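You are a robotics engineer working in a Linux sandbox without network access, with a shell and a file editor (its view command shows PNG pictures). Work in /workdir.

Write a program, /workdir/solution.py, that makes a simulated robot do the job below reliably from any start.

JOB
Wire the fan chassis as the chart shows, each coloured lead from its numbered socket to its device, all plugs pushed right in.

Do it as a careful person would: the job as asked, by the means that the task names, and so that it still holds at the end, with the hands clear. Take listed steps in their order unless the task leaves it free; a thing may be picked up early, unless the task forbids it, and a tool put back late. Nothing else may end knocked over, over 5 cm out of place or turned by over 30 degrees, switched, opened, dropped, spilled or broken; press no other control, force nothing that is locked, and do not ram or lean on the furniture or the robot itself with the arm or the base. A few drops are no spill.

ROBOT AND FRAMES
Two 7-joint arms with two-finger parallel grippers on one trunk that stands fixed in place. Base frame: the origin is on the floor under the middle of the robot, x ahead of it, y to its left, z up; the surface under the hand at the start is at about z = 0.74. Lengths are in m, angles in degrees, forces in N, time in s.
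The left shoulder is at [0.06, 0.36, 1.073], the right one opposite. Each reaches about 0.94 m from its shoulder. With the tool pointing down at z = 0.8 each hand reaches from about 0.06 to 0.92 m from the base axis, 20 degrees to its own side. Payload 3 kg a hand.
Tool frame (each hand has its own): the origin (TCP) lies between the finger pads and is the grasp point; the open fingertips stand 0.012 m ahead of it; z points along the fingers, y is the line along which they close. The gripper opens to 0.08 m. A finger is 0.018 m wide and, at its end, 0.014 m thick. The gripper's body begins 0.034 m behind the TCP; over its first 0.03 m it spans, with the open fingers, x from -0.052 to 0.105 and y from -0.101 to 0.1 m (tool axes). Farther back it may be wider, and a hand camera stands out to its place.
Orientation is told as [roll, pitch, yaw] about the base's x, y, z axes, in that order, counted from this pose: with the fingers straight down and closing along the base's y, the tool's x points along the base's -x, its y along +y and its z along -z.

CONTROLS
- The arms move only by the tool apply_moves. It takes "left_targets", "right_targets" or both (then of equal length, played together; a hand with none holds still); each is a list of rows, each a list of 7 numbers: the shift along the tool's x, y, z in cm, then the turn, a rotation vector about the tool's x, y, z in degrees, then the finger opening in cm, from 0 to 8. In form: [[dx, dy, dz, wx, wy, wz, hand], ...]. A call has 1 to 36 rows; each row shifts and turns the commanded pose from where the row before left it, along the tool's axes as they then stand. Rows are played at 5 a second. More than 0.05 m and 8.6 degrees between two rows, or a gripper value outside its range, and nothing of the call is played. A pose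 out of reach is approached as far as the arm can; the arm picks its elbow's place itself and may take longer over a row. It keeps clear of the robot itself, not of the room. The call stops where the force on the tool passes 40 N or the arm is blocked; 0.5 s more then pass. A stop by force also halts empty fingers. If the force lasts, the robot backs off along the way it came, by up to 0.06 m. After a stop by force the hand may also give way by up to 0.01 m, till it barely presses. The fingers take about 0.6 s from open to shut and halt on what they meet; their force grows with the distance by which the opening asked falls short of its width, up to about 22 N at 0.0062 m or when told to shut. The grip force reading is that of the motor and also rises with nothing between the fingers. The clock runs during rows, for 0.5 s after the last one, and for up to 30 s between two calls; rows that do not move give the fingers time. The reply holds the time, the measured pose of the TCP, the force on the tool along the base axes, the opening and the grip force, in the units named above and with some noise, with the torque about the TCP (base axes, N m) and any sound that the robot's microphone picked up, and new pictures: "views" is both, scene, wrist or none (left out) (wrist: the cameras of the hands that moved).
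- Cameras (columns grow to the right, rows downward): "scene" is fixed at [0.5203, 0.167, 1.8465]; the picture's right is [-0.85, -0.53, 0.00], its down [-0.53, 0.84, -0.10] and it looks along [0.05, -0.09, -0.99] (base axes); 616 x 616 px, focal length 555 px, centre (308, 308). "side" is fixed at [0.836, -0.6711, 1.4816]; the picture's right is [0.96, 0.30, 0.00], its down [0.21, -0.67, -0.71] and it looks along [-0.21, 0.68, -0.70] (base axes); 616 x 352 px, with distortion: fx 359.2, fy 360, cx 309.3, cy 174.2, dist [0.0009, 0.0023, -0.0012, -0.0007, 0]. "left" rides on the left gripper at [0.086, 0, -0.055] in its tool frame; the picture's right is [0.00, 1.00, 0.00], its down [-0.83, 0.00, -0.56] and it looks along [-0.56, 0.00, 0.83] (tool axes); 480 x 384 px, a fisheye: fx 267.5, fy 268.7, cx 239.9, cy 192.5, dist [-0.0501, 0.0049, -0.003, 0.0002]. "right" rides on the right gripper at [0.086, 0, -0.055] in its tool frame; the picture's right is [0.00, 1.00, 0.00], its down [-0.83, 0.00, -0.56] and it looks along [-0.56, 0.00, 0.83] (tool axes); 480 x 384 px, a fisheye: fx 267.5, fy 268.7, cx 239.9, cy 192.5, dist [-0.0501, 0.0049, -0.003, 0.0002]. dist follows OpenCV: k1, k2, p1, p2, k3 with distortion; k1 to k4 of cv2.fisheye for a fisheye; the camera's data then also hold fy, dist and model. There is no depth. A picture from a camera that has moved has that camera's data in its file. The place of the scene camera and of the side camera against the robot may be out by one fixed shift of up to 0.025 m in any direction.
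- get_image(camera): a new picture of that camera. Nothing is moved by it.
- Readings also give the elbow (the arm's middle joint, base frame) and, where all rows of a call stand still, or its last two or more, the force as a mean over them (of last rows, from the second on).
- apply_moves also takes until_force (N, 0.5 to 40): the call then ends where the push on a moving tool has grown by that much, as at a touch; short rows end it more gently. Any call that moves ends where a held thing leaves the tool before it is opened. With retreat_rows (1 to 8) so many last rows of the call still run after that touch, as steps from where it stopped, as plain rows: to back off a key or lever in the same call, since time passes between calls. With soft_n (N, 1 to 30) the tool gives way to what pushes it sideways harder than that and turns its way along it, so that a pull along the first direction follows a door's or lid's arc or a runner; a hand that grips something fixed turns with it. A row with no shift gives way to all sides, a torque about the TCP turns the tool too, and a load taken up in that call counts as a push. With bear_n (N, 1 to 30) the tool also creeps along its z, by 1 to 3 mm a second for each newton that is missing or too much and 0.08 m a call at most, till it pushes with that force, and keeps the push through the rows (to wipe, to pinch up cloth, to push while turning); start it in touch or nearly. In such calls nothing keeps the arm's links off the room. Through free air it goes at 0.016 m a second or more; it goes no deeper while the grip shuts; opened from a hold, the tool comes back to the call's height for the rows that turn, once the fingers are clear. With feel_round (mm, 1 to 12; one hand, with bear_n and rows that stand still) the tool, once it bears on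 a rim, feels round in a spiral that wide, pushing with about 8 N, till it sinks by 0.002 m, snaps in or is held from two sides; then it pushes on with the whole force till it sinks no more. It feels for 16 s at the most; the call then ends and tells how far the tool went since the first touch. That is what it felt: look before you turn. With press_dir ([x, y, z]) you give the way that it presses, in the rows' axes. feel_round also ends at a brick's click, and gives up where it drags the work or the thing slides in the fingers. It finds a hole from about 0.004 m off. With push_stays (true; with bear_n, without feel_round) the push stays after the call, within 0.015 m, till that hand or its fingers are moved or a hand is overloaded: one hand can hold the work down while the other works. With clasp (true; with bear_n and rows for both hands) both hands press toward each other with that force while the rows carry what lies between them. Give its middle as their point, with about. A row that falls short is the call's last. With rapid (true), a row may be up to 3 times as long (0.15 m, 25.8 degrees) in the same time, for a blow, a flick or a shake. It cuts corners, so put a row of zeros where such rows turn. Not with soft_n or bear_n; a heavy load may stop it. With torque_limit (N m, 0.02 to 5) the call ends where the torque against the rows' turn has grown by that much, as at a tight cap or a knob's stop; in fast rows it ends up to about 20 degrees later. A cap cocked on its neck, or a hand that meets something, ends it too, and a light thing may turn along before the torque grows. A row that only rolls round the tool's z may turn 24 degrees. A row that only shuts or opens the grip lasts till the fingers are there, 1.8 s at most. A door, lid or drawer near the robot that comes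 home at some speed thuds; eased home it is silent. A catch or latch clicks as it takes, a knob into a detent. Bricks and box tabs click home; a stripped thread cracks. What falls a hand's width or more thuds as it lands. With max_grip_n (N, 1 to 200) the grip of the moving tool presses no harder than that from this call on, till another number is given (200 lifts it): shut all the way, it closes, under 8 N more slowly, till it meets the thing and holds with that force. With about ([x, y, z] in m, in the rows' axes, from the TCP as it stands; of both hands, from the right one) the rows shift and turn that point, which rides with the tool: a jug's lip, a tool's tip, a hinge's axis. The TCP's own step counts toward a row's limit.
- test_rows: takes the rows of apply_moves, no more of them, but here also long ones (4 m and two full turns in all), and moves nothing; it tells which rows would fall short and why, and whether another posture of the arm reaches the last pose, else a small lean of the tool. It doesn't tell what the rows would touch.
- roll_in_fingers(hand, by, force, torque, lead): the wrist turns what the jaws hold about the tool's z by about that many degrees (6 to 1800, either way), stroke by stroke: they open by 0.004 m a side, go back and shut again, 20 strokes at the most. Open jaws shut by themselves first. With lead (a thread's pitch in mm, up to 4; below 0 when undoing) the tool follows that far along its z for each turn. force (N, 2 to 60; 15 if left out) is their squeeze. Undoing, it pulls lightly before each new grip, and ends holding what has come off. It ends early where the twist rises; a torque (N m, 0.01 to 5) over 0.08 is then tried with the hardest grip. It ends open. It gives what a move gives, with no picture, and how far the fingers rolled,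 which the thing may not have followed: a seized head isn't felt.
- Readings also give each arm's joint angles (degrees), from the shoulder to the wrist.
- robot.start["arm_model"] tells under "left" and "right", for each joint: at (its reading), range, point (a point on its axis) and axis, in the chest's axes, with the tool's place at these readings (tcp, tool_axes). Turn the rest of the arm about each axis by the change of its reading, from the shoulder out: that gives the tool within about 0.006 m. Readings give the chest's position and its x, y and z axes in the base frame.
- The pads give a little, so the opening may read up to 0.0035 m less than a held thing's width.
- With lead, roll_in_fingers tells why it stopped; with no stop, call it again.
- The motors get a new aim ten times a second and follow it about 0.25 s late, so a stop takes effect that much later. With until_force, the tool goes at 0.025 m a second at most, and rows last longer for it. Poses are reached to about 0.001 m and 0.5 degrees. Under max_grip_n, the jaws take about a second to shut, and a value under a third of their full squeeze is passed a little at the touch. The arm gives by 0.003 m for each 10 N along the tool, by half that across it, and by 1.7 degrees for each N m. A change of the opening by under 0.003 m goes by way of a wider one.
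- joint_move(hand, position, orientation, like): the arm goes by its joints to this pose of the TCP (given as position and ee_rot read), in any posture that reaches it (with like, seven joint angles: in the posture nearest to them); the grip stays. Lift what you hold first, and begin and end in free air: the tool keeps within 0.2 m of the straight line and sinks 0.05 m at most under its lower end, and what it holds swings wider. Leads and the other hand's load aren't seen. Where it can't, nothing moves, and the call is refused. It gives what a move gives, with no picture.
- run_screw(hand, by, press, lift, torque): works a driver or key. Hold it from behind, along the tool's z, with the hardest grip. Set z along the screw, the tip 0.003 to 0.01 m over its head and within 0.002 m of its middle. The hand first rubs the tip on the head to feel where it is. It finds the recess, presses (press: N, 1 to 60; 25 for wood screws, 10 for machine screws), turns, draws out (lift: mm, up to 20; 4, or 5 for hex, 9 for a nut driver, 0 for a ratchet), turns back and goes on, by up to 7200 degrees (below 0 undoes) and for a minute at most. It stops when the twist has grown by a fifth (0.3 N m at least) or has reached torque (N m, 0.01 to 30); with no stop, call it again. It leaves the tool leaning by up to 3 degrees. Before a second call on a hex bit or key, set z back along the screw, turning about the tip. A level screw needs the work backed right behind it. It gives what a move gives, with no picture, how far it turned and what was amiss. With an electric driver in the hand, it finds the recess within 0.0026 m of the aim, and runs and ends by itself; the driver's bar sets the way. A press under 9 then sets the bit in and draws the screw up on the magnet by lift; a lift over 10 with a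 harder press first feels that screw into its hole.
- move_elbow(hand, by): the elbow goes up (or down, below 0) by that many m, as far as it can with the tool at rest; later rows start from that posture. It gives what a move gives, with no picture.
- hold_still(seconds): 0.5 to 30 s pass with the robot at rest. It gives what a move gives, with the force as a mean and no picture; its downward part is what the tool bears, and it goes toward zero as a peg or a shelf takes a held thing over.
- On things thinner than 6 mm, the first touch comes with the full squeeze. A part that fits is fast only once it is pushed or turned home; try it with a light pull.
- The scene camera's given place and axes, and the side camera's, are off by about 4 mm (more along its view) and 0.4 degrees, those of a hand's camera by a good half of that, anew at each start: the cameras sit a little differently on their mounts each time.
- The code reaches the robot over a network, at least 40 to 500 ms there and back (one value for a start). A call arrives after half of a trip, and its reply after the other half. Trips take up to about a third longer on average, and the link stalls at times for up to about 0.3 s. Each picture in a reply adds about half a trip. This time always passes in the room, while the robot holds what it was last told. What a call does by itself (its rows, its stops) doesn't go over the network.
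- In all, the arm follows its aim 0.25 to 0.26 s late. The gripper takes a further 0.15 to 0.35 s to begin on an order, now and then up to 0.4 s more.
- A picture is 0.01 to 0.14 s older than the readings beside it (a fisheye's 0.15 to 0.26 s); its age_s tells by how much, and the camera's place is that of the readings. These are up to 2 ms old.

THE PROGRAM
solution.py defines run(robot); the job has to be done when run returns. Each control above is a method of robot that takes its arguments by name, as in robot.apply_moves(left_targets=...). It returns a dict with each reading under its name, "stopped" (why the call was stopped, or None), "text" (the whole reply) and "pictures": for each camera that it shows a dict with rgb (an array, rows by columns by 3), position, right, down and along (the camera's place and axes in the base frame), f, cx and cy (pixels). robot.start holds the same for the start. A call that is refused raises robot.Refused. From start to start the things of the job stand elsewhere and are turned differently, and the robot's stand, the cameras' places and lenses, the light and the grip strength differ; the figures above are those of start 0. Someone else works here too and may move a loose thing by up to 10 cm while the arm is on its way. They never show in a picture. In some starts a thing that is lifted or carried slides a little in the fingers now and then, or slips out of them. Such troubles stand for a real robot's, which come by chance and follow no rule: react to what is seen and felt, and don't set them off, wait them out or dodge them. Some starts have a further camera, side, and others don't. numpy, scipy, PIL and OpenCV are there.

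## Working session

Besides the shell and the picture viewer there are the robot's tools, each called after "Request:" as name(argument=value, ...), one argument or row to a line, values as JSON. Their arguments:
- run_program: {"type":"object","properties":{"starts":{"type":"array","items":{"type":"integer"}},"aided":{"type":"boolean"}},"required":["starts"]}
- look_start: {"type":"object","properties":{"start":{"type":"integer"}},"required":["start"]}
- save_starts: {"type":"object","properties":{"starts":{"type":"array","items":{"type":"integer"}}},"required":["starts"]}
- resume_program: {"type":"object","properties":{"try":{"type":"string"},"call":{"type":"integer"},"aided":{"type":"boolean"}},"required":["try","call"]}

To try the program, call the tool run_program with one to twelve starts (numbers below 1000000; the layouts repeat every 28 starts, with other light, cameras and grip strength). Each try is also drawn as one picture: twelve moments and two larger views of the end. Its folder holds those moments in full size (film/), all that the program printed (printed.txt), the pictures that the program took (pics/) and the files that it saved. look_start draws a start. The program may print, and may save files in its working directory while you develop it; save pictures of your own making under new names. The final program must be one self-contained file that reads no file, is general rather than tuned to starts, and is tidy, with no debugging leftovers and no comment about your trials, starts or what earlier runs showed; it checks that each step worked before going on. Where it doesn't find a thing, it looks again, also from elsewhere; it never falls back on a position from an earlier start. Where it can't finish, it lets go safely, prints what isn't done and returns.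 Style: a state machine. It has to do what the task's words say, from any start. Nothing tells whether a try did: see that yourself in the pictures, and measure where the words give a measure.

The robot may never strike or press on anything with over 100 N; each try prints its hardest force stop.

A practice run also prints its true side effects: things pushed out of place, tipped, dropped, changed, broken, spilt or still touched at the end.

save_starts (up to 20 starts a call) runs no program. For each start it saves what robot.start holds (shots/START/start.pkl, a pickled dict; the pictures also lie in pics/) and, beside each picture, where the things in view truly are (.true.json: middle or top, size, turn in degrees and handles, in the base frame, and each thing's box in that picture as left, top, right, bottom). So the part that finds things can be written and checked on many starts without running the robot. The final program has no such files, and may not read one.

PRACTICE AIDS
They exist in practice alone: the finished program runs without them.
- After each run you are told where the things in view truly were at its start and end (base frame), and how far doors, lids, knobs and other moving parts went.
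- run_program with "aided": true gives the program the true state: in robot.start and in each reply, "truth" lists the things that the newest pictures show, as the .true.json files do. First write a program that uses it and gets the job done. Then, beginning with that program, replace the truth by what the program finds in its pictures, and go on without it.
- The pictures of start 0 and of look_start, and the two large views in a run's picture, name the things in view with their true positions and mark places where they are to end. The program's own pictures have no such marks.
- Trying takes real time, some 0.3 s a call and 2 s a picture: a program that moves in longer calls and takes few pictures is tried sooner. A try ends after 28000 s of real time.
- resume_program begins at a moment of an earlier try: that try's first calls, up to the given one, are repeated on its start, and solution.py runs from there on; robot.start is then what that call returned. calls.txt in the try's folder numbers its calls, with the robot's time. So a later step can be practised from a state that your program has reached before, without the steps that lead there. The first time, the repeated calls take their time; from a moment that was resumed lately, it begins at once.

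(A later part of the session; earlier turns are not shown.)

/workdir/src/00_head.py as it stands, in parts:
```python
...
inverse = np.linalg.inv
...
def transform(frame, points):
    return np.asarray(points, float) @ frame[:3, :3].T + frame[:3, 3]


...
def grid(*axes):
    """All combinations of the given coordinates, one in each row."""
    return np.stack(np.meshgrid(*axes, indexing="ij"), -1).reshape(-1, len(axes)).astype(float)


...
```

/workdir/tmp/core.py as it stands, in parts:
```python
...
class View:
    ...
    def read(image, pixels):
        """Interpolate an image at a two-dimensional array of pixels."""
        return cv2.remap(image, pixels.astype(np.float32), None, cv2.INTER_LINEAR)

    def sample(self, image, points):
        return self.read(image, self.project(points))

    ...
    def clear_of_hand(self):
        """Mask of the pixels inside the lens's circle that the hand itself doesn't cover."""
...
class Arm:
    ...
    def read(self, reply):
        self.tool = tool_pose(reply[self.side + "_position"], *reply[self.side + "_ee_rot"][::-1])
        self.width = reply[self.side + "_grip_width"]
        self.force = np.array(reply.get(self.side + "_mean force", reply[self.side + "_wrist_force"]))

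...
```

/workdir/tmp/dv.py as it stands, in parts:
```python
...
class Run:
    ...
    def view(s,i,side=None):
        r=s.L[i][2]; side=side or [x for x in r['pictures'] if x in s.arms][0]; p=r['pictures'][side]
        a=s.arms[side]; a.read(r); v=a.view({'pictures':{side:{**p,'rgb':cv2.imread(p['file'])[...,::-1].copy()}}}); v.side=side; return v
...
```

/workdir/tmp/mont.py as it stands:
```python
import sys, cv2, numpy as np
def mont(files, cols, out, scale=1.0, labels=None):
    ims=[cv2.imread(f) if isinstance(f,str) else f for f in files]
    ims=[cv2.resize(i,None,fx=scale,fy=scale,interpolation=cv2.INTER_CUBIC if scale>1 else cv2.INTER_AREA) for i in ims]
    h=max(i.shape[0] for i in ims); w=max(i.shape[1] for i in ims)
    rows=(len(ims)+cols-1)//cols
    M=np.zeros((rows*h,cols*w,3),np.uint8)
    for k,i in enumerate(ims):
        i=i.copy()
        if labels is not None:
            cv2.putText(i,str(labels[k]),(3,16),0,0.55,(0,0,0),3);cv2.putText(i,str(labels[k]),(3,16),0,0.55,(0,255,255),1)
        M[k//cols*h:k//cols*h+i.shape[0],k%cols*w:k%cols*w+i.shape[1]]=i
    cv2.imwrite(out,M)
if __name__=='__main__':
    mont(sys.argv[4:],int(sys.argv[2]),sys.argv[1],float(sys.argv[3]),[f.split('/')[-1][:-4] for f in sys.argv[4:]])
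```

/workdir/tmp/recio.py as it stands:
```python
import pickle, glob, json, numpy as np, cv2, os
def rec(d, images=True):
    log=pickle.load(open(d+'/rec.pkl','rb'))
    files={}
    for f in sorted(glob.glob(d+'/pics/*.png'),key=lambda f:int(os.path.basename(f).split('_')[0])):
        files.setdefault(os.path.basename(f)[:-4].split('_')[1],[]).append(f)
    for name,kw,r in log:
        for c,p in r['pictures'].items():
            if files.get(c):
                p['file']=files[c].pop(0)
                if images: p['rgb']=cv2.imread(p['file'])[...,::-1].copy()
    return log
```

```bash
cd /workdir && sed -n 40,125p src/60_plan.py; cat tmp/build.sh; cat tmp/trace.py; cat tmp/s.sh; cat tmp/story.py; cat tmp/dv.py
```

```text
        return 2 * (PLUG_BODY[1, 1] / abs(np.cos(skew)) + FINGER_HALF_WIDTH * abs(np.tan(skew)) + self.play)

    @cached_property
    def on_plug(self):
        """The tool in the plug's frame."""
        tool = pose((-self.back, 0, 0), self.skew, 0, self.roll) @ tool_pose((0, 0, 0), 0, -self.pitch)
        height = 0 if self.roll else CABLE_THICKNESS - 0.00005 * self.pitch if self.high else 0.001
        return with_tips_at(PLUG_BODY[0, 2] + height, tool @ pose((0, 0, -FINGER_TIP)), self.opening)

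    @cached_property
    def holding(self):
        """The tool in the plug's frame, once the plug has settled between the fingers."""
        return replace(self, roll=0, skew=180 * round(self.skew / 180), high=self.high or self.roll != 0).on_plug


GRASPS = sorted((grasp for grasp in itertools.starmap(Grasp, itertools.product(
    (0, 8, 15, 22, 28), (0, -8, 8, -12, 12, -15, 15), (0, -15, 15, -30, 30, 180, 155, 205),
    (0.001, 0.005), (0.0045, 0.0025), (False, True))) if not (grasp.roll and grasp.high)),
    key=lambda grasp: grasp.cost)
PLAIN_GRASPS = [Grasp(pitch, back=0.002) for pitch in (8, 15)]
# The poses, in the chassis frame, that are considered for laying a hoisted plug down.
SPOTS = (np.array([pose(place) for place in grid(np.arange(-0.285, 0.16, 0.015), np.arange(-0.75, 0.751, 0.025),
                                                 [PLUG_BODY[1, 2] - SOCKET_HEIGHT])])[:, None]
         @ np.array([pose(yaw=yaw) for yaw in range(0, 360, 10)])).reshape(-1, 4, 4)


@dataclass
class Errand:
    """A plug, the socket it belongs in, and how it is to be taken or raked into the open."""
    plug: Plug
    socket: str
    room_for: str = None   # the lead that this one is only moved out of the way of
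    cost: float = np.inf
    arm: Arm = None
    tool: np.ndarray = None
    grasp: Grasp = None
    stroke: np.ndarray = None

    @property
    def partner(self):
        return next(name for name in CHART[self.plug.colour] if name != self.socket)

    @property
    def side(self):
        """1 for the left one of the lead's two sockets, -1 for the right one."""
        return 1 if SOCKETS[self.socket] > SOCKETS[self.partner] else -1

    @property
    def other_colours(self):
        return [colour for colour in CHART if colour != self.plug.colour]


def lean(holding):
    """How far the tool leans back over the cable of the plug that it holds."""
    return np.degrees(np.arcsin(holding[0, 2]))


class Planner:
    def __init__(self, bench, arms):
        self.bench, self.arms = bench, arms
        self.tried = []
        self.failed_pushes = Counter()
        self.moves = Counter()

    def own_arm(self, errand):
        """The arm on the side where a loose lead's device is."""
        return next(arm for arm in self.arms.both if arm.sign != errand.side)

    def swing(self, errand, plug):
        """By how much a plug is turned from its socket, counted the way that leaves no loop in the cable."""
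        return wrap(heading(self.bench.local(plug)), 120 * errand.side)

    def turns_freely(self, errand, arm, plug, goal, holding):
        """Whether the wrist can take a held plug to a goal the way round that its cable needs."""
        wrist = arm.coordinates(goal @ holding)[3] - arm.coordinates(plug @ holding)[3]
        return abs(wrist - self.swing(errand, goal) + self.swing(errand, plug)) < 90

    def off_lane(self, errand, place, other_end):
        """How far a lead lies from where it can be drawn straight to its socket; negative if it can."""
        to_lane = np.diag([-1, -errand.side, 1, 1]) @ inverse(self.bench.in_socket(errand.socket, SEATED))
        place, other_end = (transform(to_lane, points)[..., :2] for points in (place, other_end))
        return np.max([box_distance(place, np.array([(0.1, -0.05), (0.3, 0.18)])),
                       0.125 - other_end[..., 0], place[..., 1] + 0.26 - other_end[..., 1]], 0)

    def is_ready(self, errand):
        """Whether the errand's plug can go into its socket from where it lies."""
#!/bin/bash
cd /workdir
cat src/[0-9]*.py > tmp/core.py
if [ "$1" = final ]; then cp tmp/core.py solution.py; else cat tmp/core.py $@ tmp/devwrap.py > solution.py; fi
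python3 -m py_compile solution.py

# ---- development trace ----
import time as _time
MAX_ROUNDS=26
_N={}
def _spy(o,name):
    f=getattr(o,name) if o else globals()[name]
    def g(*a,**k):
        r=f(*a,**k); _N.setdefault(name,[]).append(r); return r
    setattr(o,name,g) if o else globals().__setitem__(name,g)
_spy(None,'fit_held_plug'); _spy(Mark,'find'); _spy(Bench,'stands_out')
def _truth():
    for n,k,r in reversed(_REC.log):
        if r.get('pictures'): return r.get('truth') or []
    return []
def _vs_truth(colour,frame):
    T=[t for t in _truth() if t['name']==colour+' plug']
    if not T: return ''
    t=min(T,key=lambda t:np.linalg.norm(t['centre']-frame[:3,3]))
    e=inverse(pose(t['centre'],t.get('yaw',0)+90)@pose((-0.001,0,0)))@frame
    return 'err %s %.0f t%s'%(_v(1000*e[:3,3]),heading(e),t.get('tilt'))
def _v(a,n=1): return ','.join(('%.'+str(n)+'f')%x for x in a)
def _eul(f): return Rotation.from_matrix(f[:3,:3]).as_euler('xyz',degrees=True)
def _loc(s,f):
    l=s.bench.local(f); return '%.0f,%.0f,%.0f'%(-100*l[0,3],100*l[1,3],heading(l))
def _wrapstate(name):
    f=getattr(Wiring,name)
    def g(s):
        t=_time.process_time(); n0=len(_REC.log); c0=s.bench.chassis; _N.clear(); nxt=None
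        try:
            nxt=f(s); return nxt
        finally:
            e=s.errand; m=''
            try:
                if name=='survey':
                    m='%s %.2f '%(_v(1000*s.bench.chassis[:2,3]),heading(s.bench.chassis))+' '.join('%s:%s(%.1f)'%(p.colour[:3],_loc(s,p.pose),p.score) for p in s.bench.loose)+' in %d '%len(s.bench.inserted)+' '.join('%s>%s:%.1f'%(t,c,w) for c in s.bench.courses for t,w in s.bench.on_top_of(c).items())
                elif name in('choose','approach') and e: m='%s %s->%s %s %s cost %.1f %s'%(e.plug.colour,_loc(s,e.plug.pose),'for '+e.room_for if e.room_for else e.socket,e.arm.side,'p%d r%d s%d b%.0f y%.1f h%d'%(e.grasp.pitch,e.grasp.roll,e.grasp.skew,1000*e.grasp.back,1000*e.grasp.play,e.grasp.high) if e.grasp else 'RAKE '+_loc(s,e.tool@FINGERS_DOWN)+' '+_v(100*e.stroke[:2]),e.cost,_vs_truth(e.plug.colour,e.plug.pose))
                elif name=='inspect': m=' '.join('None' if v is None else '%.1f'%(1000*v) for v in _N['stands_out'])
                elif name in('enter','push_home'):
                    a=s.arm.side
                    for n,k,r in _REC.log[n0:]:
                        if 'until_force' in k: m+=_v(1000*(inverse(s.bench.in_socket(e.socket))@tool_pose(r[a+'_position'],*r[a+'_ee_rot'][::-1])@inverse(s.holding))[:3,3])+('! ' if r['stopped'] else ' ')
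                elif name in('take','aim'):
                    m='w %.1f tip %s p %.0f sh %.2f F %s '%(1000*s.arm.width,_v(1000*transform(s.holding,(0,0,FINGER_TIP))),-_eul(s.holding@FINGERS_DOWN)[1],_N.get('fit_held_plug',[(0,-1)])[-1][1],_v(s.arm.force@s.bench.chassis[:3,:3],0))
                    if name=='aim': m+=('dc %s '%_v(1000*(transform(inverse(c0),s.bench.in_socket(e.socket)[:3,3])-(SEATED,SOCKETS[e.socket],0))[:2]) if _N['find'][0] is not None else 'UNSEEN ')
                    m+=_vs_truth(e.plug.colour,s.held)
                elif name in('lay_down','put_back'): m=_loc(s,s.held)
                elif name=='hoist': m=_loc(s,s.held)+' w%.1f'%(1000*s.arm.width)
                elif name in('search','rake','regrip','finish'): m='.'
            except Exception as x: m+=' ?'+repr(x)
            snd=[l[7:] for n,k,r in _REC.log[n0:] for l in r.get('text','').split('\n') if l.startswith('heard')]+['REACH' for n,k,r in _REC.log[n0:] if 'out of reach' in r.get('text','')]
            clock=[r['clock'] for n,k,r in _REC.log if 'clock' in r][-1]
            _REC.log[-1][2].setdefault('states',[]).append(dict(name=name,chassis=s.bench.chassis,inserted={k:p.colour for k,p in s.bench.inserted.items()},holding=s.holding,errand=e and (e.plug.colour,e.plug.pose,e.socket,e.arm.side,e.tool),loose=[(p.colour,p.pose,p.score) for p in s.bench.loose]))
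            if m or snd: print('%.0fs(%.0f)'%(clock,_time.process_time()-t),name,m,*snd)
    setattr(Wiring,name,g)
for _s in State:
    if _s.name!='DONE': _wrapstate(_s.name.lower())
#!/bin/bash
# brief view of a run's log
for d in /workdir/runs/$1; do echo "== $(basename $d)"; grep -v " survey \| choose .*cost.*XXXX" $d/log.txt | grep -v "choose [^R]*$" | sed -e 's/ cost / c/; s/ err .*t[0-9]*//; s/([0-9])//; s/ F -\?[01],-\?[01],-\?[01]//; s/ y4.5//' | cut -c1-${2:-130}; done
from dv import *
R=Run(sys.argv[1]); lo,hi=(int(sys.argv[2]),int(sys.argv[3])) if len(sys.argv)>3 else (0,9999)
px=float(sys.argv[4]) if len(sys.argv)>4 else 0.002
ims=[];lb=[]
for i in R.calls('survey'):
    if not lo<=i<=hi: continue
    st=[s for s in R.L[i][2]['states'] if s['name']=='survey'][0]; C=st['chassis']
    vs=[R.view(i,s) for s in('left','right')]
    xs,ys=np.arange(0.03,-0.31,-px),np.arange(0.5,-0.5,-px)
    P=transform(C,grid(xs,ys,[-0.035]).reshape(len(xs),-1,3))
    w=[v.sample(v.clear_of_hand.view(np.uint8),P)[...,None]/np.linalg.norm(P-v.place,axis=-1,keepdims=True)**40 for v in vs]
    im=(sum(a*v.sample(v.rgb,P) for a,v in zip(w,vs))/(sum(w)+1e-9))[...,::-1].astype(np.uint8).copy()
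    ch=[s for s in R.L[i][2]['states'] if s['name']=='choose']
    t=str(i)
    if ch and ch[0]['errand']:
        e=ch[0]['errand']; l=inverse(C)@e[1]; cv2.circle(im,(int((0.5-l[1,3])/px),int((0.03-l[0,3])/px)),int(0.026/px),(255,0,255),1); t+=' %s>%s'%(e[0],e[2])
    ims.append(im); lb.append(t)
mont(ims,int(1501*px),'tmp/m.png',1,lb)
from core import *
import core, re, glob, sys, os
from recio import rec
from mont import mont
np.set_printoptions(precision=1,suppress=True,linewidth=200)
class Run:
    def __init__(s,name):
        s.d='runs/'+name; s.L=rec(s.d,False); s.lines=open(s.d+'/log.txt').read().split('\n'); s.arms={x:Arm(x,s.L[0][2]) for x in('left','right')}
        for x,a in s.arms.items():
            for i in [0]+s.calls('survey')[:3]: s.view(i,x)
            a.opening=0
    def view(s,i,side=None):
        r=s.L[i][2]; side=side or [x for x in r['pictures'] if x in s.arms][0]; p=r['pictures'][side]
        a=s.arms[side]; a.read(r); v=a.view({'pictures':{side:{**p,'rgb':cv2.imread(p['file'])[...,::-1].copy()}}}); v.side=side; return v
    def calls(s,state):
        return [int(m[1]) for l in s.lines if (m:=re.match(r'\[(\d+)\] \S+ '+state+' ',l)) and s.L[int(m[1])][2]['pictures']]
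    def truth(s,i,near,colour=None):
        T=[t for t in s.L[i][2].get('truth',[]) if t['name'].endswith((colour or '')+' plug')]
        t=min(T,key=lambda t:np.linalg.norm(t['centre']-near[:3,3]))
        return t['name'].split()[0],pose(t['centre'],t['yaw']+90,90-t['tilt'])@pose((-0.001,0,0))
def draw_box(im,view,frame,box,k,o,col=(0,255,255)):
    c=corners(box); p=(view.project(transform(frame,c))-o+0.5)*k-0.5
    for i in range(8):
        for j in range(i):
            if (c[i]!=c[j]).sum()==1: cv2.line(im,tuple(np.rint(p[i]).astype(int)),tuple(np.rint(p[j]).astype(int)),col,1)
def crop(view,centre,half,k):
    o=np.rint(centre).astype(int)-half; im=cv2.copyMakeBorder(view.rgb[...,::-1].astype(np.uint8),200,200,200,200,0)
    return cv2.resize(im[o[1]+200:o[1]+200+2*half,o[0]+200:o[0]+200+2*half],None,fx=k,fy=k,interpolation=cv2.INTER_CUBIC),o
```

Request:
run_program(
  starts=[2,3,4,5],
  aided=true,
)

```text
start 2: the program ran to its end; ended at 724 s after 262 calls; force stops 0; side effects: none; picture: runs/017_start2/film.png
truly, at the start (base frame, m): red lead middle [0.507, 0.371, 0.743]; red plug middle [0.468, 0.527, 0.746], turned 14.0 degrees; red plug middle [0.548, 0.216, 0.746], turned -164.0 degrees; blue lead middle [0.47, -0.1, 0.743]; blue plug middle [0.476, 0.061, 0.746], turned -2.0 degrees; blue plug middle [0.465, -0.26, 0.746], turned 178.0 degrees; white lead middle [0.55, -0.135, 0.743]; white plug middle [0.528, 0.025, 0.746], turned 8.0 degrees; white plug middle [0.572, -0.294, 0.746], turned -172.0 degrees; yellow lead middle [0.516, 0.263, 0.743]; yellow plug middle [0.476, 0.42, 0.746], turned 16.0 degrees; yellow plug middle [0.562, 0.109, 0.746], turned -160.0 degrees; black lead middle [0.592, 0.243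, 0.743]; black plug middle [0.584, 0.404, 0.746], turned 3.0 degrees; black plug middle [0.6, 0.082, 0.746], turned -177.0 degrees; fan chassis middle [0.731, 0.073, 0.787], turned -99.0 degrees
truly, at the end (base frame, m): red lead middle [0.599, 0.206, 0.761]; red plug middle [0.69, 0.24, 0.78], turned -100.0 degrees; red plug middle [0.678, 0.164, 0.78], turned -99.0 degrees; blue lead middle [0.62, 0.244, 0.771]; blue plug middle [0.672, 0.129, 0.78], turned -100.0 degrees; blue plug middle [0.704, 0.33, 0.78], turned -98.0 degrees; white lead middle [0.578, 0.031, 0.76]; white plug middle [0.646, -0.043, 0.78], turned -99.0 degrees; white plug middle [0.667, 0.094, 0.78], turned -99.0 degrees; yellow lead middle [0.574, -0.002, 0.763]; yellow plug middle [0.637, -0.098, 0.78], turned -99.0 degrees; yellow plug middle [0.661, 0.058, 0.78], turned -99.0 degrees; black lead middle [0.571, -0.065, 0.767]; black plug middle [0.626, -0.17, 0.781], turned -99.0 degrees; black plug middle [0.656, 0.022, 0.78], turned -99.0 degrees; fan chassis middle [0.731, 0.073, 0.787], turned -99.0 degrees
[262] 724s(1) inspect -1.6 -1.3 -1.5 -1.0 -2.7 -2.0 -1.5 -2.3 -1.7 -2.2
[262] 724s(0) finish .

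start 3: the program ran to its end; ended at 994 s after 371 calls; force stops 0; side effects: none; picture: runs/017_start3/film.png
truly, at the start (base frame, m): red lead middle [0.521, 0.391, 0.743]; red plug middle [0.556, 0.548, 0.746], turned -13.0 degrees; red plug middle [0.485, 0.234, 0.746], turned 167.0 degrees; blue lead middle [0.655, -0.232, 0.743]; blue plug middle [0.673, -0.072, 0.746], turned -7.0 degrees; blue plug middle [0.636, -0.392, 0.746], turned 173.0 degrees; white lead middle [0.573, -0.138, 0.743]; white plug middle [0.569, 0.023, 0.746], turned 1.0 degrees; white plug middle [0.576, -0.299, 0.746], turned -179.0 degrees; yellow lead middle [0.636, 0.367, 0.746]; yellow plug middle [0.607, 0.523, 0.746], turned 7.0 degrees; yellow plug middle [0.703, 0.222, 0.746], turned -145.0 degrees; black lead middle [0.64, 0.188, 0.743]; black plug middle [0.657, 0.348, 0.746], turned -5.0 degrees; black plug middle [0.624, 0.028, 0.746], turned 174.0 degrees
truly, at the end (base frame, m): red lead middle [0.629, 0.234, 0.761]; red plug middle [0.716, 0.277, 0.78], turned -92.0 degrees; red plug middle [0.713, 0.202, 0.78], turned -92.0 degrees; blue lead middle [0.646, 0.274, 0.77]; blue plug middle [0.719, 0.369, 0.78], turned -91.0 degrees; blue plug middle [0.712, 0.166, 0.78], turned -93.0 degrees; white lead middle [0.63, 0.056, 0.761]; white plug middle [0.711, 0.13, 0.78], turned -92.0 degrees; white plug middle [0.706, -0.008, 0.78], turned -92.0 degrees; yellow lead middle [0.632, 0.024, 0.761]; yellow plug middle [0.709, 0.094, 0.78], turned -92.0 degrees; yellow plug middle [0.704, -0.063, 0.78], turned -92.0 degrees; black lead middle [0.604, -0.027, 0.755]; black plug middle [0.593, -0.173, 0.747], turned -165.0 degrees; black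 plug middle [0.708, 0.058, 0.781], turned -92.0 degrees; lug plate middle [0.672, 0.957, 0.764], turned -90.0 degrees
[369] Not done: the black lead isn't right in socket FAN B.
[371] 994s(0) finish .

start 4: the program ran to its end; ended at 695 s after 257 calls; force stops 0; side effects: none; picture: runs/017_start4/film.png
truly, at the start (base frame, m): red lead middle [0.576, 0.236, 0.744]; red plug middle [0.51, 0.381, 0.746], turned 30.0 degrees; red plug middle [0.629, 0.085, 0.746], turned -160.0 degrees; blue lead middle [0.637, -0.241, 0.743]; blue plug middle [0.641, -0.08, 0.746], turned -1.0 degrees; blue plug middle [0.633, -0.402, 0.746], turned 179.0 degrees; white lead middle [0.573, -0.082, 0.743]; white plug middle [0.552, 0.078, 0.746], turned 7.0 degrees; white plug middle [0.593, -0.241, 0.746], turned -173.0 degrees; yellow lead middle [0.632, 0.333, 0.743]; yellow plug middle [0.62, 0.494, 0.746], turned 5.0 degrees; yellow plug middle [0.645, 0.173, 0.746], turned -176.0 degrees; black lead middle [0.555, 0.347, 0.743]; black plug middle [0.549, 0.506, 0.746], turned 11.0 degrees; black plug middle [0.549, 0.188, 0.746], turned -177.0 degrees; fan chassis middle [0.747, 0.052, 0.787], turned -87.0 degrees
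truly, at the end (base frame, m): red lead middle [0.593, 0.153, 0.76]; red plug middle [0.674, 0.206, 0.78], turned -87.0 degrees; red plug middle [0.677, 0.13, 0.78], turned -87.0 degrees; blue lead middle [0.606, 0.198, 0.767]; blue plug middle [0.678, 0.095, 0.781], turned -88.0 degrees; blue plug middle [0.669, 0.298, 0.781], turned -87.0 degrees; white lead middle [0.606, -0.02, 0.76]; white plug middle [0.687, -0.079, 0.78], turned -87.0 degrees; white plug middle [0.68, 0.058, 0.78], turned -87.0 degrees; yellow lead middle [0.609, -0.054, 0.763]; yellow plug middle [0.689, -0.134, 0.78], turned -88.0 degrees; yellow plug middle [0.682, 0.023, 0.78], turned -87.0 degrees; black lead middle [0.618, -0.115, 0.768]; black plug middle [0.693, -0.207, 0.78], turned -87.0 degrees; black plug middle [0.684, -0.013, 0.78], turned -87.0 degrees; fan chassis middle [0.747, 0.052, 0.787], turned -87.0 degrees
[257] 695s(1) inspect 2.1 1.5 1.5 1.0 1.4 0.5 1.6 0.3 2.1 1.0
[257] 695s(0) finish .

start 5: the program ran to its end; ended at 757 s after 291 calls; force stops 0; side effects: none; picture: runs/017_start5/film.png
truly, at the start (base frame, m): red lead middle [0.618, 0.416, 0.743]; red plug middle [0.663, 0.57, 0.746], turned -16.0 degrees; red plug middle [0.573, 0.261, 0.746], turned 164.0 degrees; blue lead middle [0.639, -0.166, 0.743]; blue plug middle [0.661, -0.007, 0.746], turned -8.0 degrees; blue plug middle [0.617, -0.326, 0.746], turned 172.0 degrees; white lead middle [0.545, -0.075, 0.743]; white plug middle [0.531, 0.086, 0.746], turned 5.0 degrees; white plug middle [0.559, -0.235, 0.746], turned -175.0 degrees; yellow lead middle [0.635, 0.235, 0.744]; yellow plug middle [0.653, 0.395, 0.746], turned -7.0 degrees; yellow plug middle [0.626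, 0.075, 0.746], turned 177.0 degrees; black lead middle [0.623, 0.292, 0.743]; black plug middle [0.606, 0.451, 0.746], turned -5.0 degrees; black plug middle [0.664, 0.137, 0.746], turned -167.0 degrees; fan chassis middle [0.8, 0.065, 0.787], turned -97.0 degrees
truly, at the end (base frame, m): red lead middle [0.664, 0.195, 0.761]; red plug middle [0.754, 0.23, 0.78], turned -97.0 degrees; red plug middle [0.745, 0.154, 0.78], turned -97.0 degrees; blue lead middle [0.684, 0.232, 0.77]; blue plug middle [0.74, 0.119, 0.78], turned -98.0 degrees; blue plug middle [0.766, 0.321, 0.78], turned -96.0 degrees; white lead middle [0.647, 0.018, 0.763]; white plug middle [0.735, 0.083, 0.78], turned -97.0 degrees; white plug middle [0.718, -0.054, 0.78], turned -97.0 degrees; yellow lead middle [0.646, -0.016, 0.76]; yellow plug middle [0.711, -0.108, 0.78], turned -97.0 degrees; yellow plug middle [0.731, 0.048, 0.78], turned -97.0 degrees; black lead middle [0.644, -0.077, 0.767]; black plug middle [0.726, 0.012, 0.78], turned -97.0 degrees; black plug middle [0.702, -0.18, 0.78], turned -98.0 degrees; fan chassis middle [0.8, 0.065, 0.787], turned -97.0 degrees
[291] 757s(1) inspect -2.0 -1.1 -1.5 -1.1 -1.2 -1.7 -1.4 -1.9 -2.1 -1.7
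[291] 757s(0) finish .
```

```bash
cd /workdir; tmp/s.sh 017_start3 140; grep survey runs/017_start3/log.txt | tail -8 | cut -c1-200
```

```text
== 017_start3
[4] 14s approach yellow 13,39,99->for red left p8 r0 s0 b1 h0 c3.2
[8] 23s take w 14.3 tip -1.0,0.0,-3.7 p 8 sh -1.00
[11] 40s hoist 20,-36,-90 w14.3
[14] 45s lay_down 20,-36,-90
[19] 66s approach black 9,-10,-94->for red right p8 r8 s-15 b1 h0 c4.2
[23] 73s take w 14.1 tip -1.0,0.0,-0.8 p 8 sh -1.00
[27] 92s hoist -3,-46,70 w14.0
[30] 97s lay_down -3,-46,70
[35] 112s approach red 24,10,-100->1 left p8 r0 s0 b1 h0 c0.1
[39] 120s take w 14.3 tip -0.5,0.0,-2.9 p 8 sh 1.00
[41] 126s aim w 14.3 tip -0.5,0.0,-2.9 p 8 sh 1.00 dc -0.0,1.0
[43] 132s enter -0.6,0.5,-0.3!  snap
[49] 148s approach red 19,30,103->24 V left p8 r0 s-15 b1 h0 c0.4
[53] 156s take w 14.0 tip -2.6,-0.0,-3.5 p 7 sh 1.00
[55] 161s aim w 13.9 tip -2.7,-0.0,-3.5 p 8 sh 1.00 dc -0.0,1.4
[57] 167s enter -2.7,-0.1,-0.2!  snap
[63] 185s approach black 9,-75,-114->for blue right p8 r0 s0 b1 h0 c3.2
[67] 193s take w 14.1 tip -1.0,0.0,-3.4 p 8 sh -1.00
[71] 213s hoist 18,-48,120 w14.0
[74] 217s lay_down 18,-48,120
[79] 235s approach blue 7,-52,-95->2 right p8 r0 s0 b1 h0 c3.2
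[83] 243s take w 14.1 tip -1.0,0.0,-3.1 p 8 sh -1.00
[87] 261s hoist 21,14,110 w14.1
[90] 266s lay_down 21,14,110
[95] 282s approach blue 21,14,107->2 left p8 r0 s180 b1 h0 c3.6
[99] 289s take w 14.1 tip -1.0,0.0,-3.0 p 8 sh -1.00
[103] 308s hoist 15,19,-90 w14.1
[106] 313s lay_down 15,19,-91 REACH REACH
[111] 328s approach blue 15,18,-95->2 left p8 r0 s0 b1 h0 c0.8
[116] 338s take w 13.9 tip -5.1,0.2,-4.4 p 17 sh 1.00
[118] 344s aim w 13.9 tip -4.4,0.2,-4.4 p 17 sh 1.00 dc 0.0,1.1
[120] 350s enter 1.5,0.0,-0.6!  snap
[126] 367s approach blue 16,28,94->FAN A left p8 r0 s0 b1 h0 c0.2
[128] 372s take w 23.6 tip -4.4,0.2,-4.4 p 17 sh -1.00 REACH
[128] Setback in TAKE: the fingers came down on something
[133] 387s approach blue 16,28,93->FAN A left p8 r0 s-15 b5 h0 c1.8
[137] 395s take w 13.9 tip -6.4,0.0,-3.2 p 8 sh 1.00
[139] 400s aim w 13.9 tip -6.4,0.2,-3.2 p 8 sh 1.00 dc 0.0,1.3
[141] 406s enter -1.8,-0.5,-0.1!  snap
[147] 422s approach yellow 20,-4,89->for white right p8 r0 s0 b1 h0 c3.2
[151] 430s take w 13.9 tip -1.0,0.0,-3.7 p 8 sh -1.00
[154] 447s hoist -4,-71,-90 w14.0
[157] 452s lay_down -4,-71,-90
[162] 467s approach white 15,-11,92->3 left p8 r0 s-30 b1 h0 c1.0 REACH
[162] Setback in APPROACH: the white plug isn't where it was seen
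[167] 482s approach white 15,-11,93->3 right p22 r0 s0 b5 h0 c2.0
[171] 490s take w 14.1 tip -5.2,0.0,-1.5 p 21 sh 1.00
[173] 496s aim w 14.2 tip -4.5,0.0,-1.5 p 21 sh 1.00 dc -0.0,2.0
[175] 502s enter -2.2,0.4,0.2!  snap
[181] 522s approach white 15,-25,-96->TEMP left p8 r0 s0 b1 h0 c0.4
[185] 530s take w 14.1 tip -0.3,-0.0,-3.7 p 8 sh 1.00
[187] 535s aim w 14.1 tip -0.3,-0.0,-3.7 p 8 sh 1.00 dc -0.0,0.3
[189] 542s enter -0.6,-0.0,0.3!  snap
[195] 558s approach yellow -2,-40,95->4 right p8 r0 s0 b1 h0 c4.2
[200] 567s take w 14.3 tip -1.0,0.0,-3.7 p 8 sh -1.00
[203] 580s hoist 15,-4,90 w14.3
[204] 582s carry  REACH
[205] 583s aim w 14.3 tip -2.6,0.0,-4.3 p 12 sh 1.00 dc 0.0,2.0 REACH
[210] 598s enter -70.5,-21.8,26.7 -63.4,-27.6,28.5 -59.9,-30.1,29.3  REACH REACH REACH REACH
[211] 599s aim w 14.3 tip -2.5,0.0,-4.3 p 11 sh 1.00 UNSEEN REACH
[212] 603s put_back 16,-1,55
[215] 609s lay_down 16,-2,55 REACH REACH
[220] 622s approach yellow 16,-1,62->4 left p8 r0 s0 b1 h0 c2.4
[222] 625s take w 23.7 tip -2.5,0.0,-4.3 p 11 sh -1.00 REACH REACH
[222] Setback in TAKE: the fingers came down on something
[227] 639s approach yellow 16,-0,62->4 left p8 r0 s-15 b5 h0 c3.8
[232] 649s take w 14.2 tip -10.4,0.0,-4.5 p 10 sh 1.00 REACH
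[234] 653s aim w 14.2 tip -11.4,0.0,-3.7 p 6 sh 1.00 dc -0.0,2.3
[235] 657s put_back 14,-1,54
[238] 661s lay_down 14,-1,54 REACH
[243] 676s approach yellow 14,-1,50->4 left p8 r0 s0 b1 h0 c2.6
[248] 686s take w 13.8 tip -1.3,-0.0,-5.4 p 15 sh 1.00 REACH
[250] 690s aim w 13.8 tip -1.3,-0.0,-5.4 p 15 sh 1.00 dc 0.0,0.9
[252] 697s enter 1.5,-0.1,-0.5!  snap
[258] 716s approach yellow 17,-27,-91->LAMP left p8 r0 s0 b1 h0 c2.7
[263] 726s take w 14.0 tip -0.8,0.1,-3.7 p 6 sh 1.00
[265] 731s aim w 14.0 tip -0.8,0.1,-3.7 p 6 sh 1.00 dc -0.0,2.3
[267] 738s enter 0.7,-0.5,-0.7!  snap
[273] 753s approach black 2,-76,-60->5 right p8 r0 s0 b1 h0 c4.7
[278] 762s take w 14.2 tip -1.0,0.0,-3.7 p 8 sh -1.00
[281] 778s hoist 15,-9,90 w14.2
[282] 781s carry  REACH
[283] 782s aim w 14.2 tip -2.1,0.2,-4.0 p 12 sh 0.93 UNSEEN REACH
[284] 783s aim w 14.2 tip -2.3,0.2,-4.2 p 12 sh 0.79 UNSEEN REACH
[285] 786s put_back 16,-5,55
[288] 791s lay_down 16,-5,55
[293] 806s approach black 16,-5,57->5 left p8 r0 s-15 b1 h0 c1.8
[298] 816s take w 14.2 tip -0.2,0.1,-3.7 p 13 sh 1.00 REACH
[300] 820s aim w 14.2 tip -1.9,0.1,-4.0 p 6 sh 0.93 dc -0.0,0.1
[302] 826s enter -1.5,-0.4,2.2! 
[303] 828s push_home -0.1,-0.5,1.7! 
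[309] 837s regrip .
[310] 839s push_home 1.9,0.2,-0.1  snap
[316] 859s approach black 16,-31,-90->FAN B left p22 r0 s0 b1 h0 c2.0
[321] 869s take w 14.3 tip -0.4,-0.0,-1.4 p 34 sh 1.00
[322] 871s put_back 16,-31,-90
[324] 874s lay_down 16,-31,-90
[330] 893s approach black 16,-31,-92->FAN B left p22 r0 s15 b5 h0 c3.9
[335] 904s take w 14.2 tip -5.4,-0.0,-2.9 p 34 sh 1.00
[336] 906s put_back 16,-31,-92
[338] 909s lay_down 16,-31,-91
[344] 928s approach black 16,-30,-91->FAN B left p22 r0 s-15 b1 h0 c5.5
[349] 938s take w 14.6 tip -1.7,0.1,-2.3 p 32 sh 0.93
[350] 940s put_back 16,-30,-91
[352] 944s lay_down 16,-30,-91
[356] 954s choose black 16,-30,-92->FAN B right RAKE 18,-29,178 4.0,-0.3 c7.5
[361] 969s rake .
[366] 986s approach black 12,-30,-74->FAN B right p8 r0 s0 b1 h0 c2.2
[368] 989s take w 24.0 tip -1.7,0.1,-2.3 p 32 sh -1.00 REACH REACH
[368] Setback in TAKE: the fingers came down on something
[369] Not done: the black lead isn't right in socket FAN B.
[371] 994s finish .
[271] 748s(1) survey 722.5,128.0 -2.01 bla:18,-48,123(1.7) bla:2,-76,-60(1.6) in 8 
[291] 799s(1) survey 721.8,129.2 -1.90 bla:15,-35,-59(1.7) bla:16,-5,57(1.6) in 8 
[314] 849s(1) survey 722.8,128.0 -1.95 bla:16,-31,-93(1.8) in 9 
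[328] 886s(1) survey 722.6,127.8 -1.95 bla:16,-31,-93(1.8) in 9 
[342] 920s(1) survey 722.1,128.2 -1.92 bla:16,-31,-93(1.8) in 9 
[356] 954s(1) survey 723.0,127.9 -1.95 bla:16,-30,-92(1.7) in 9 
[364] 980s(1) survey 722.4,128.3 -1.84 bla:12,-31,-77(1.7) in 9 
[369] 990s(0) survey 722.4,128.3 -1.84 bla:12,-30,-74(1.7) in 9 
```

```bash
cd /workdir && cat > tmp/story.py <<'EOF'
from dv import *
R=Run(sys.argv[1]); lo,hi=(int(sys.argv[2]),int(sys.argv[3])) if len(sys.argv)>3 else (0,9999)
px=float(sys.argv[4]) if len(sys.argv)>4 else 0.003
W=float(sys.argv[5]) if len(sys.argv)>5 else 0.75
ims=[];lb=[]
for i in R.calls('survey'):
    if not lo<=i<=hi: continue
    st=[s for s in R.L[i][2]['states'] if s['name']=='survey'][0]; C=st['chassis']
    vs=R.survey_views(i)
    xs,ys=np.arange(0.2 if W>0.6 else 0.03,-0.31,-px),np.arange(W,-W,-px)
    P=transform(C,grid(xs,ys,[-0.035]).reshape(len(xs),-1,3))
    w=[v.sample(v.clear_of_hand.view(np.uint8),P)[...,None]/np.linalg.norm(P-v.place,axis=-1,keepdims=True)**40 for v in vs]
    im=(sum(a*v.sample(v.rgb,P) for a,v in zip(w,vs))/(sum(w)+1e-9))[...,::-1].astype(np.uint8).copy()
    ch=[s for s in R.L[i][2]['states'] if s['name']=='choose']
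    t=str(i)
    if ch and ch[0]['errand']:
        e=ch[0]['errand']; l=inverse(C)@e[1]; cv2.circle(im,(int((W-l[1,3])/px),int((xs[0]-l[0,3])/px)),int(0.03/px),(255,0,255),1); t+=' %s>%s'%(e[0],e[2])
    ims.append(im); lb.append(t)
mont(ims,max(1,int(1501*px/(2*W))),'tmp/m.png',1,lb)
EOF
python3 - <<'EOF'
s=open('/workdir/tmp/dv.py').read()
s=s.replace("    def calls(s,state):","""    def survey_views(s,i):
        js=[i]; j=i-1
        while j>0 and 'states' not in s.L[j][2]:
            if s.L[j][2].get('pictures'): js.insert(0,j)
            j-=1
        return [s.view(j,x) for j in js for x in('left','right')]
    def calls(s,state):""")
open('/workdir/tmp/dv.py','w').write(s)
EOF
python3 tmp/story.py 017_start3
```

```text
(no output)
```

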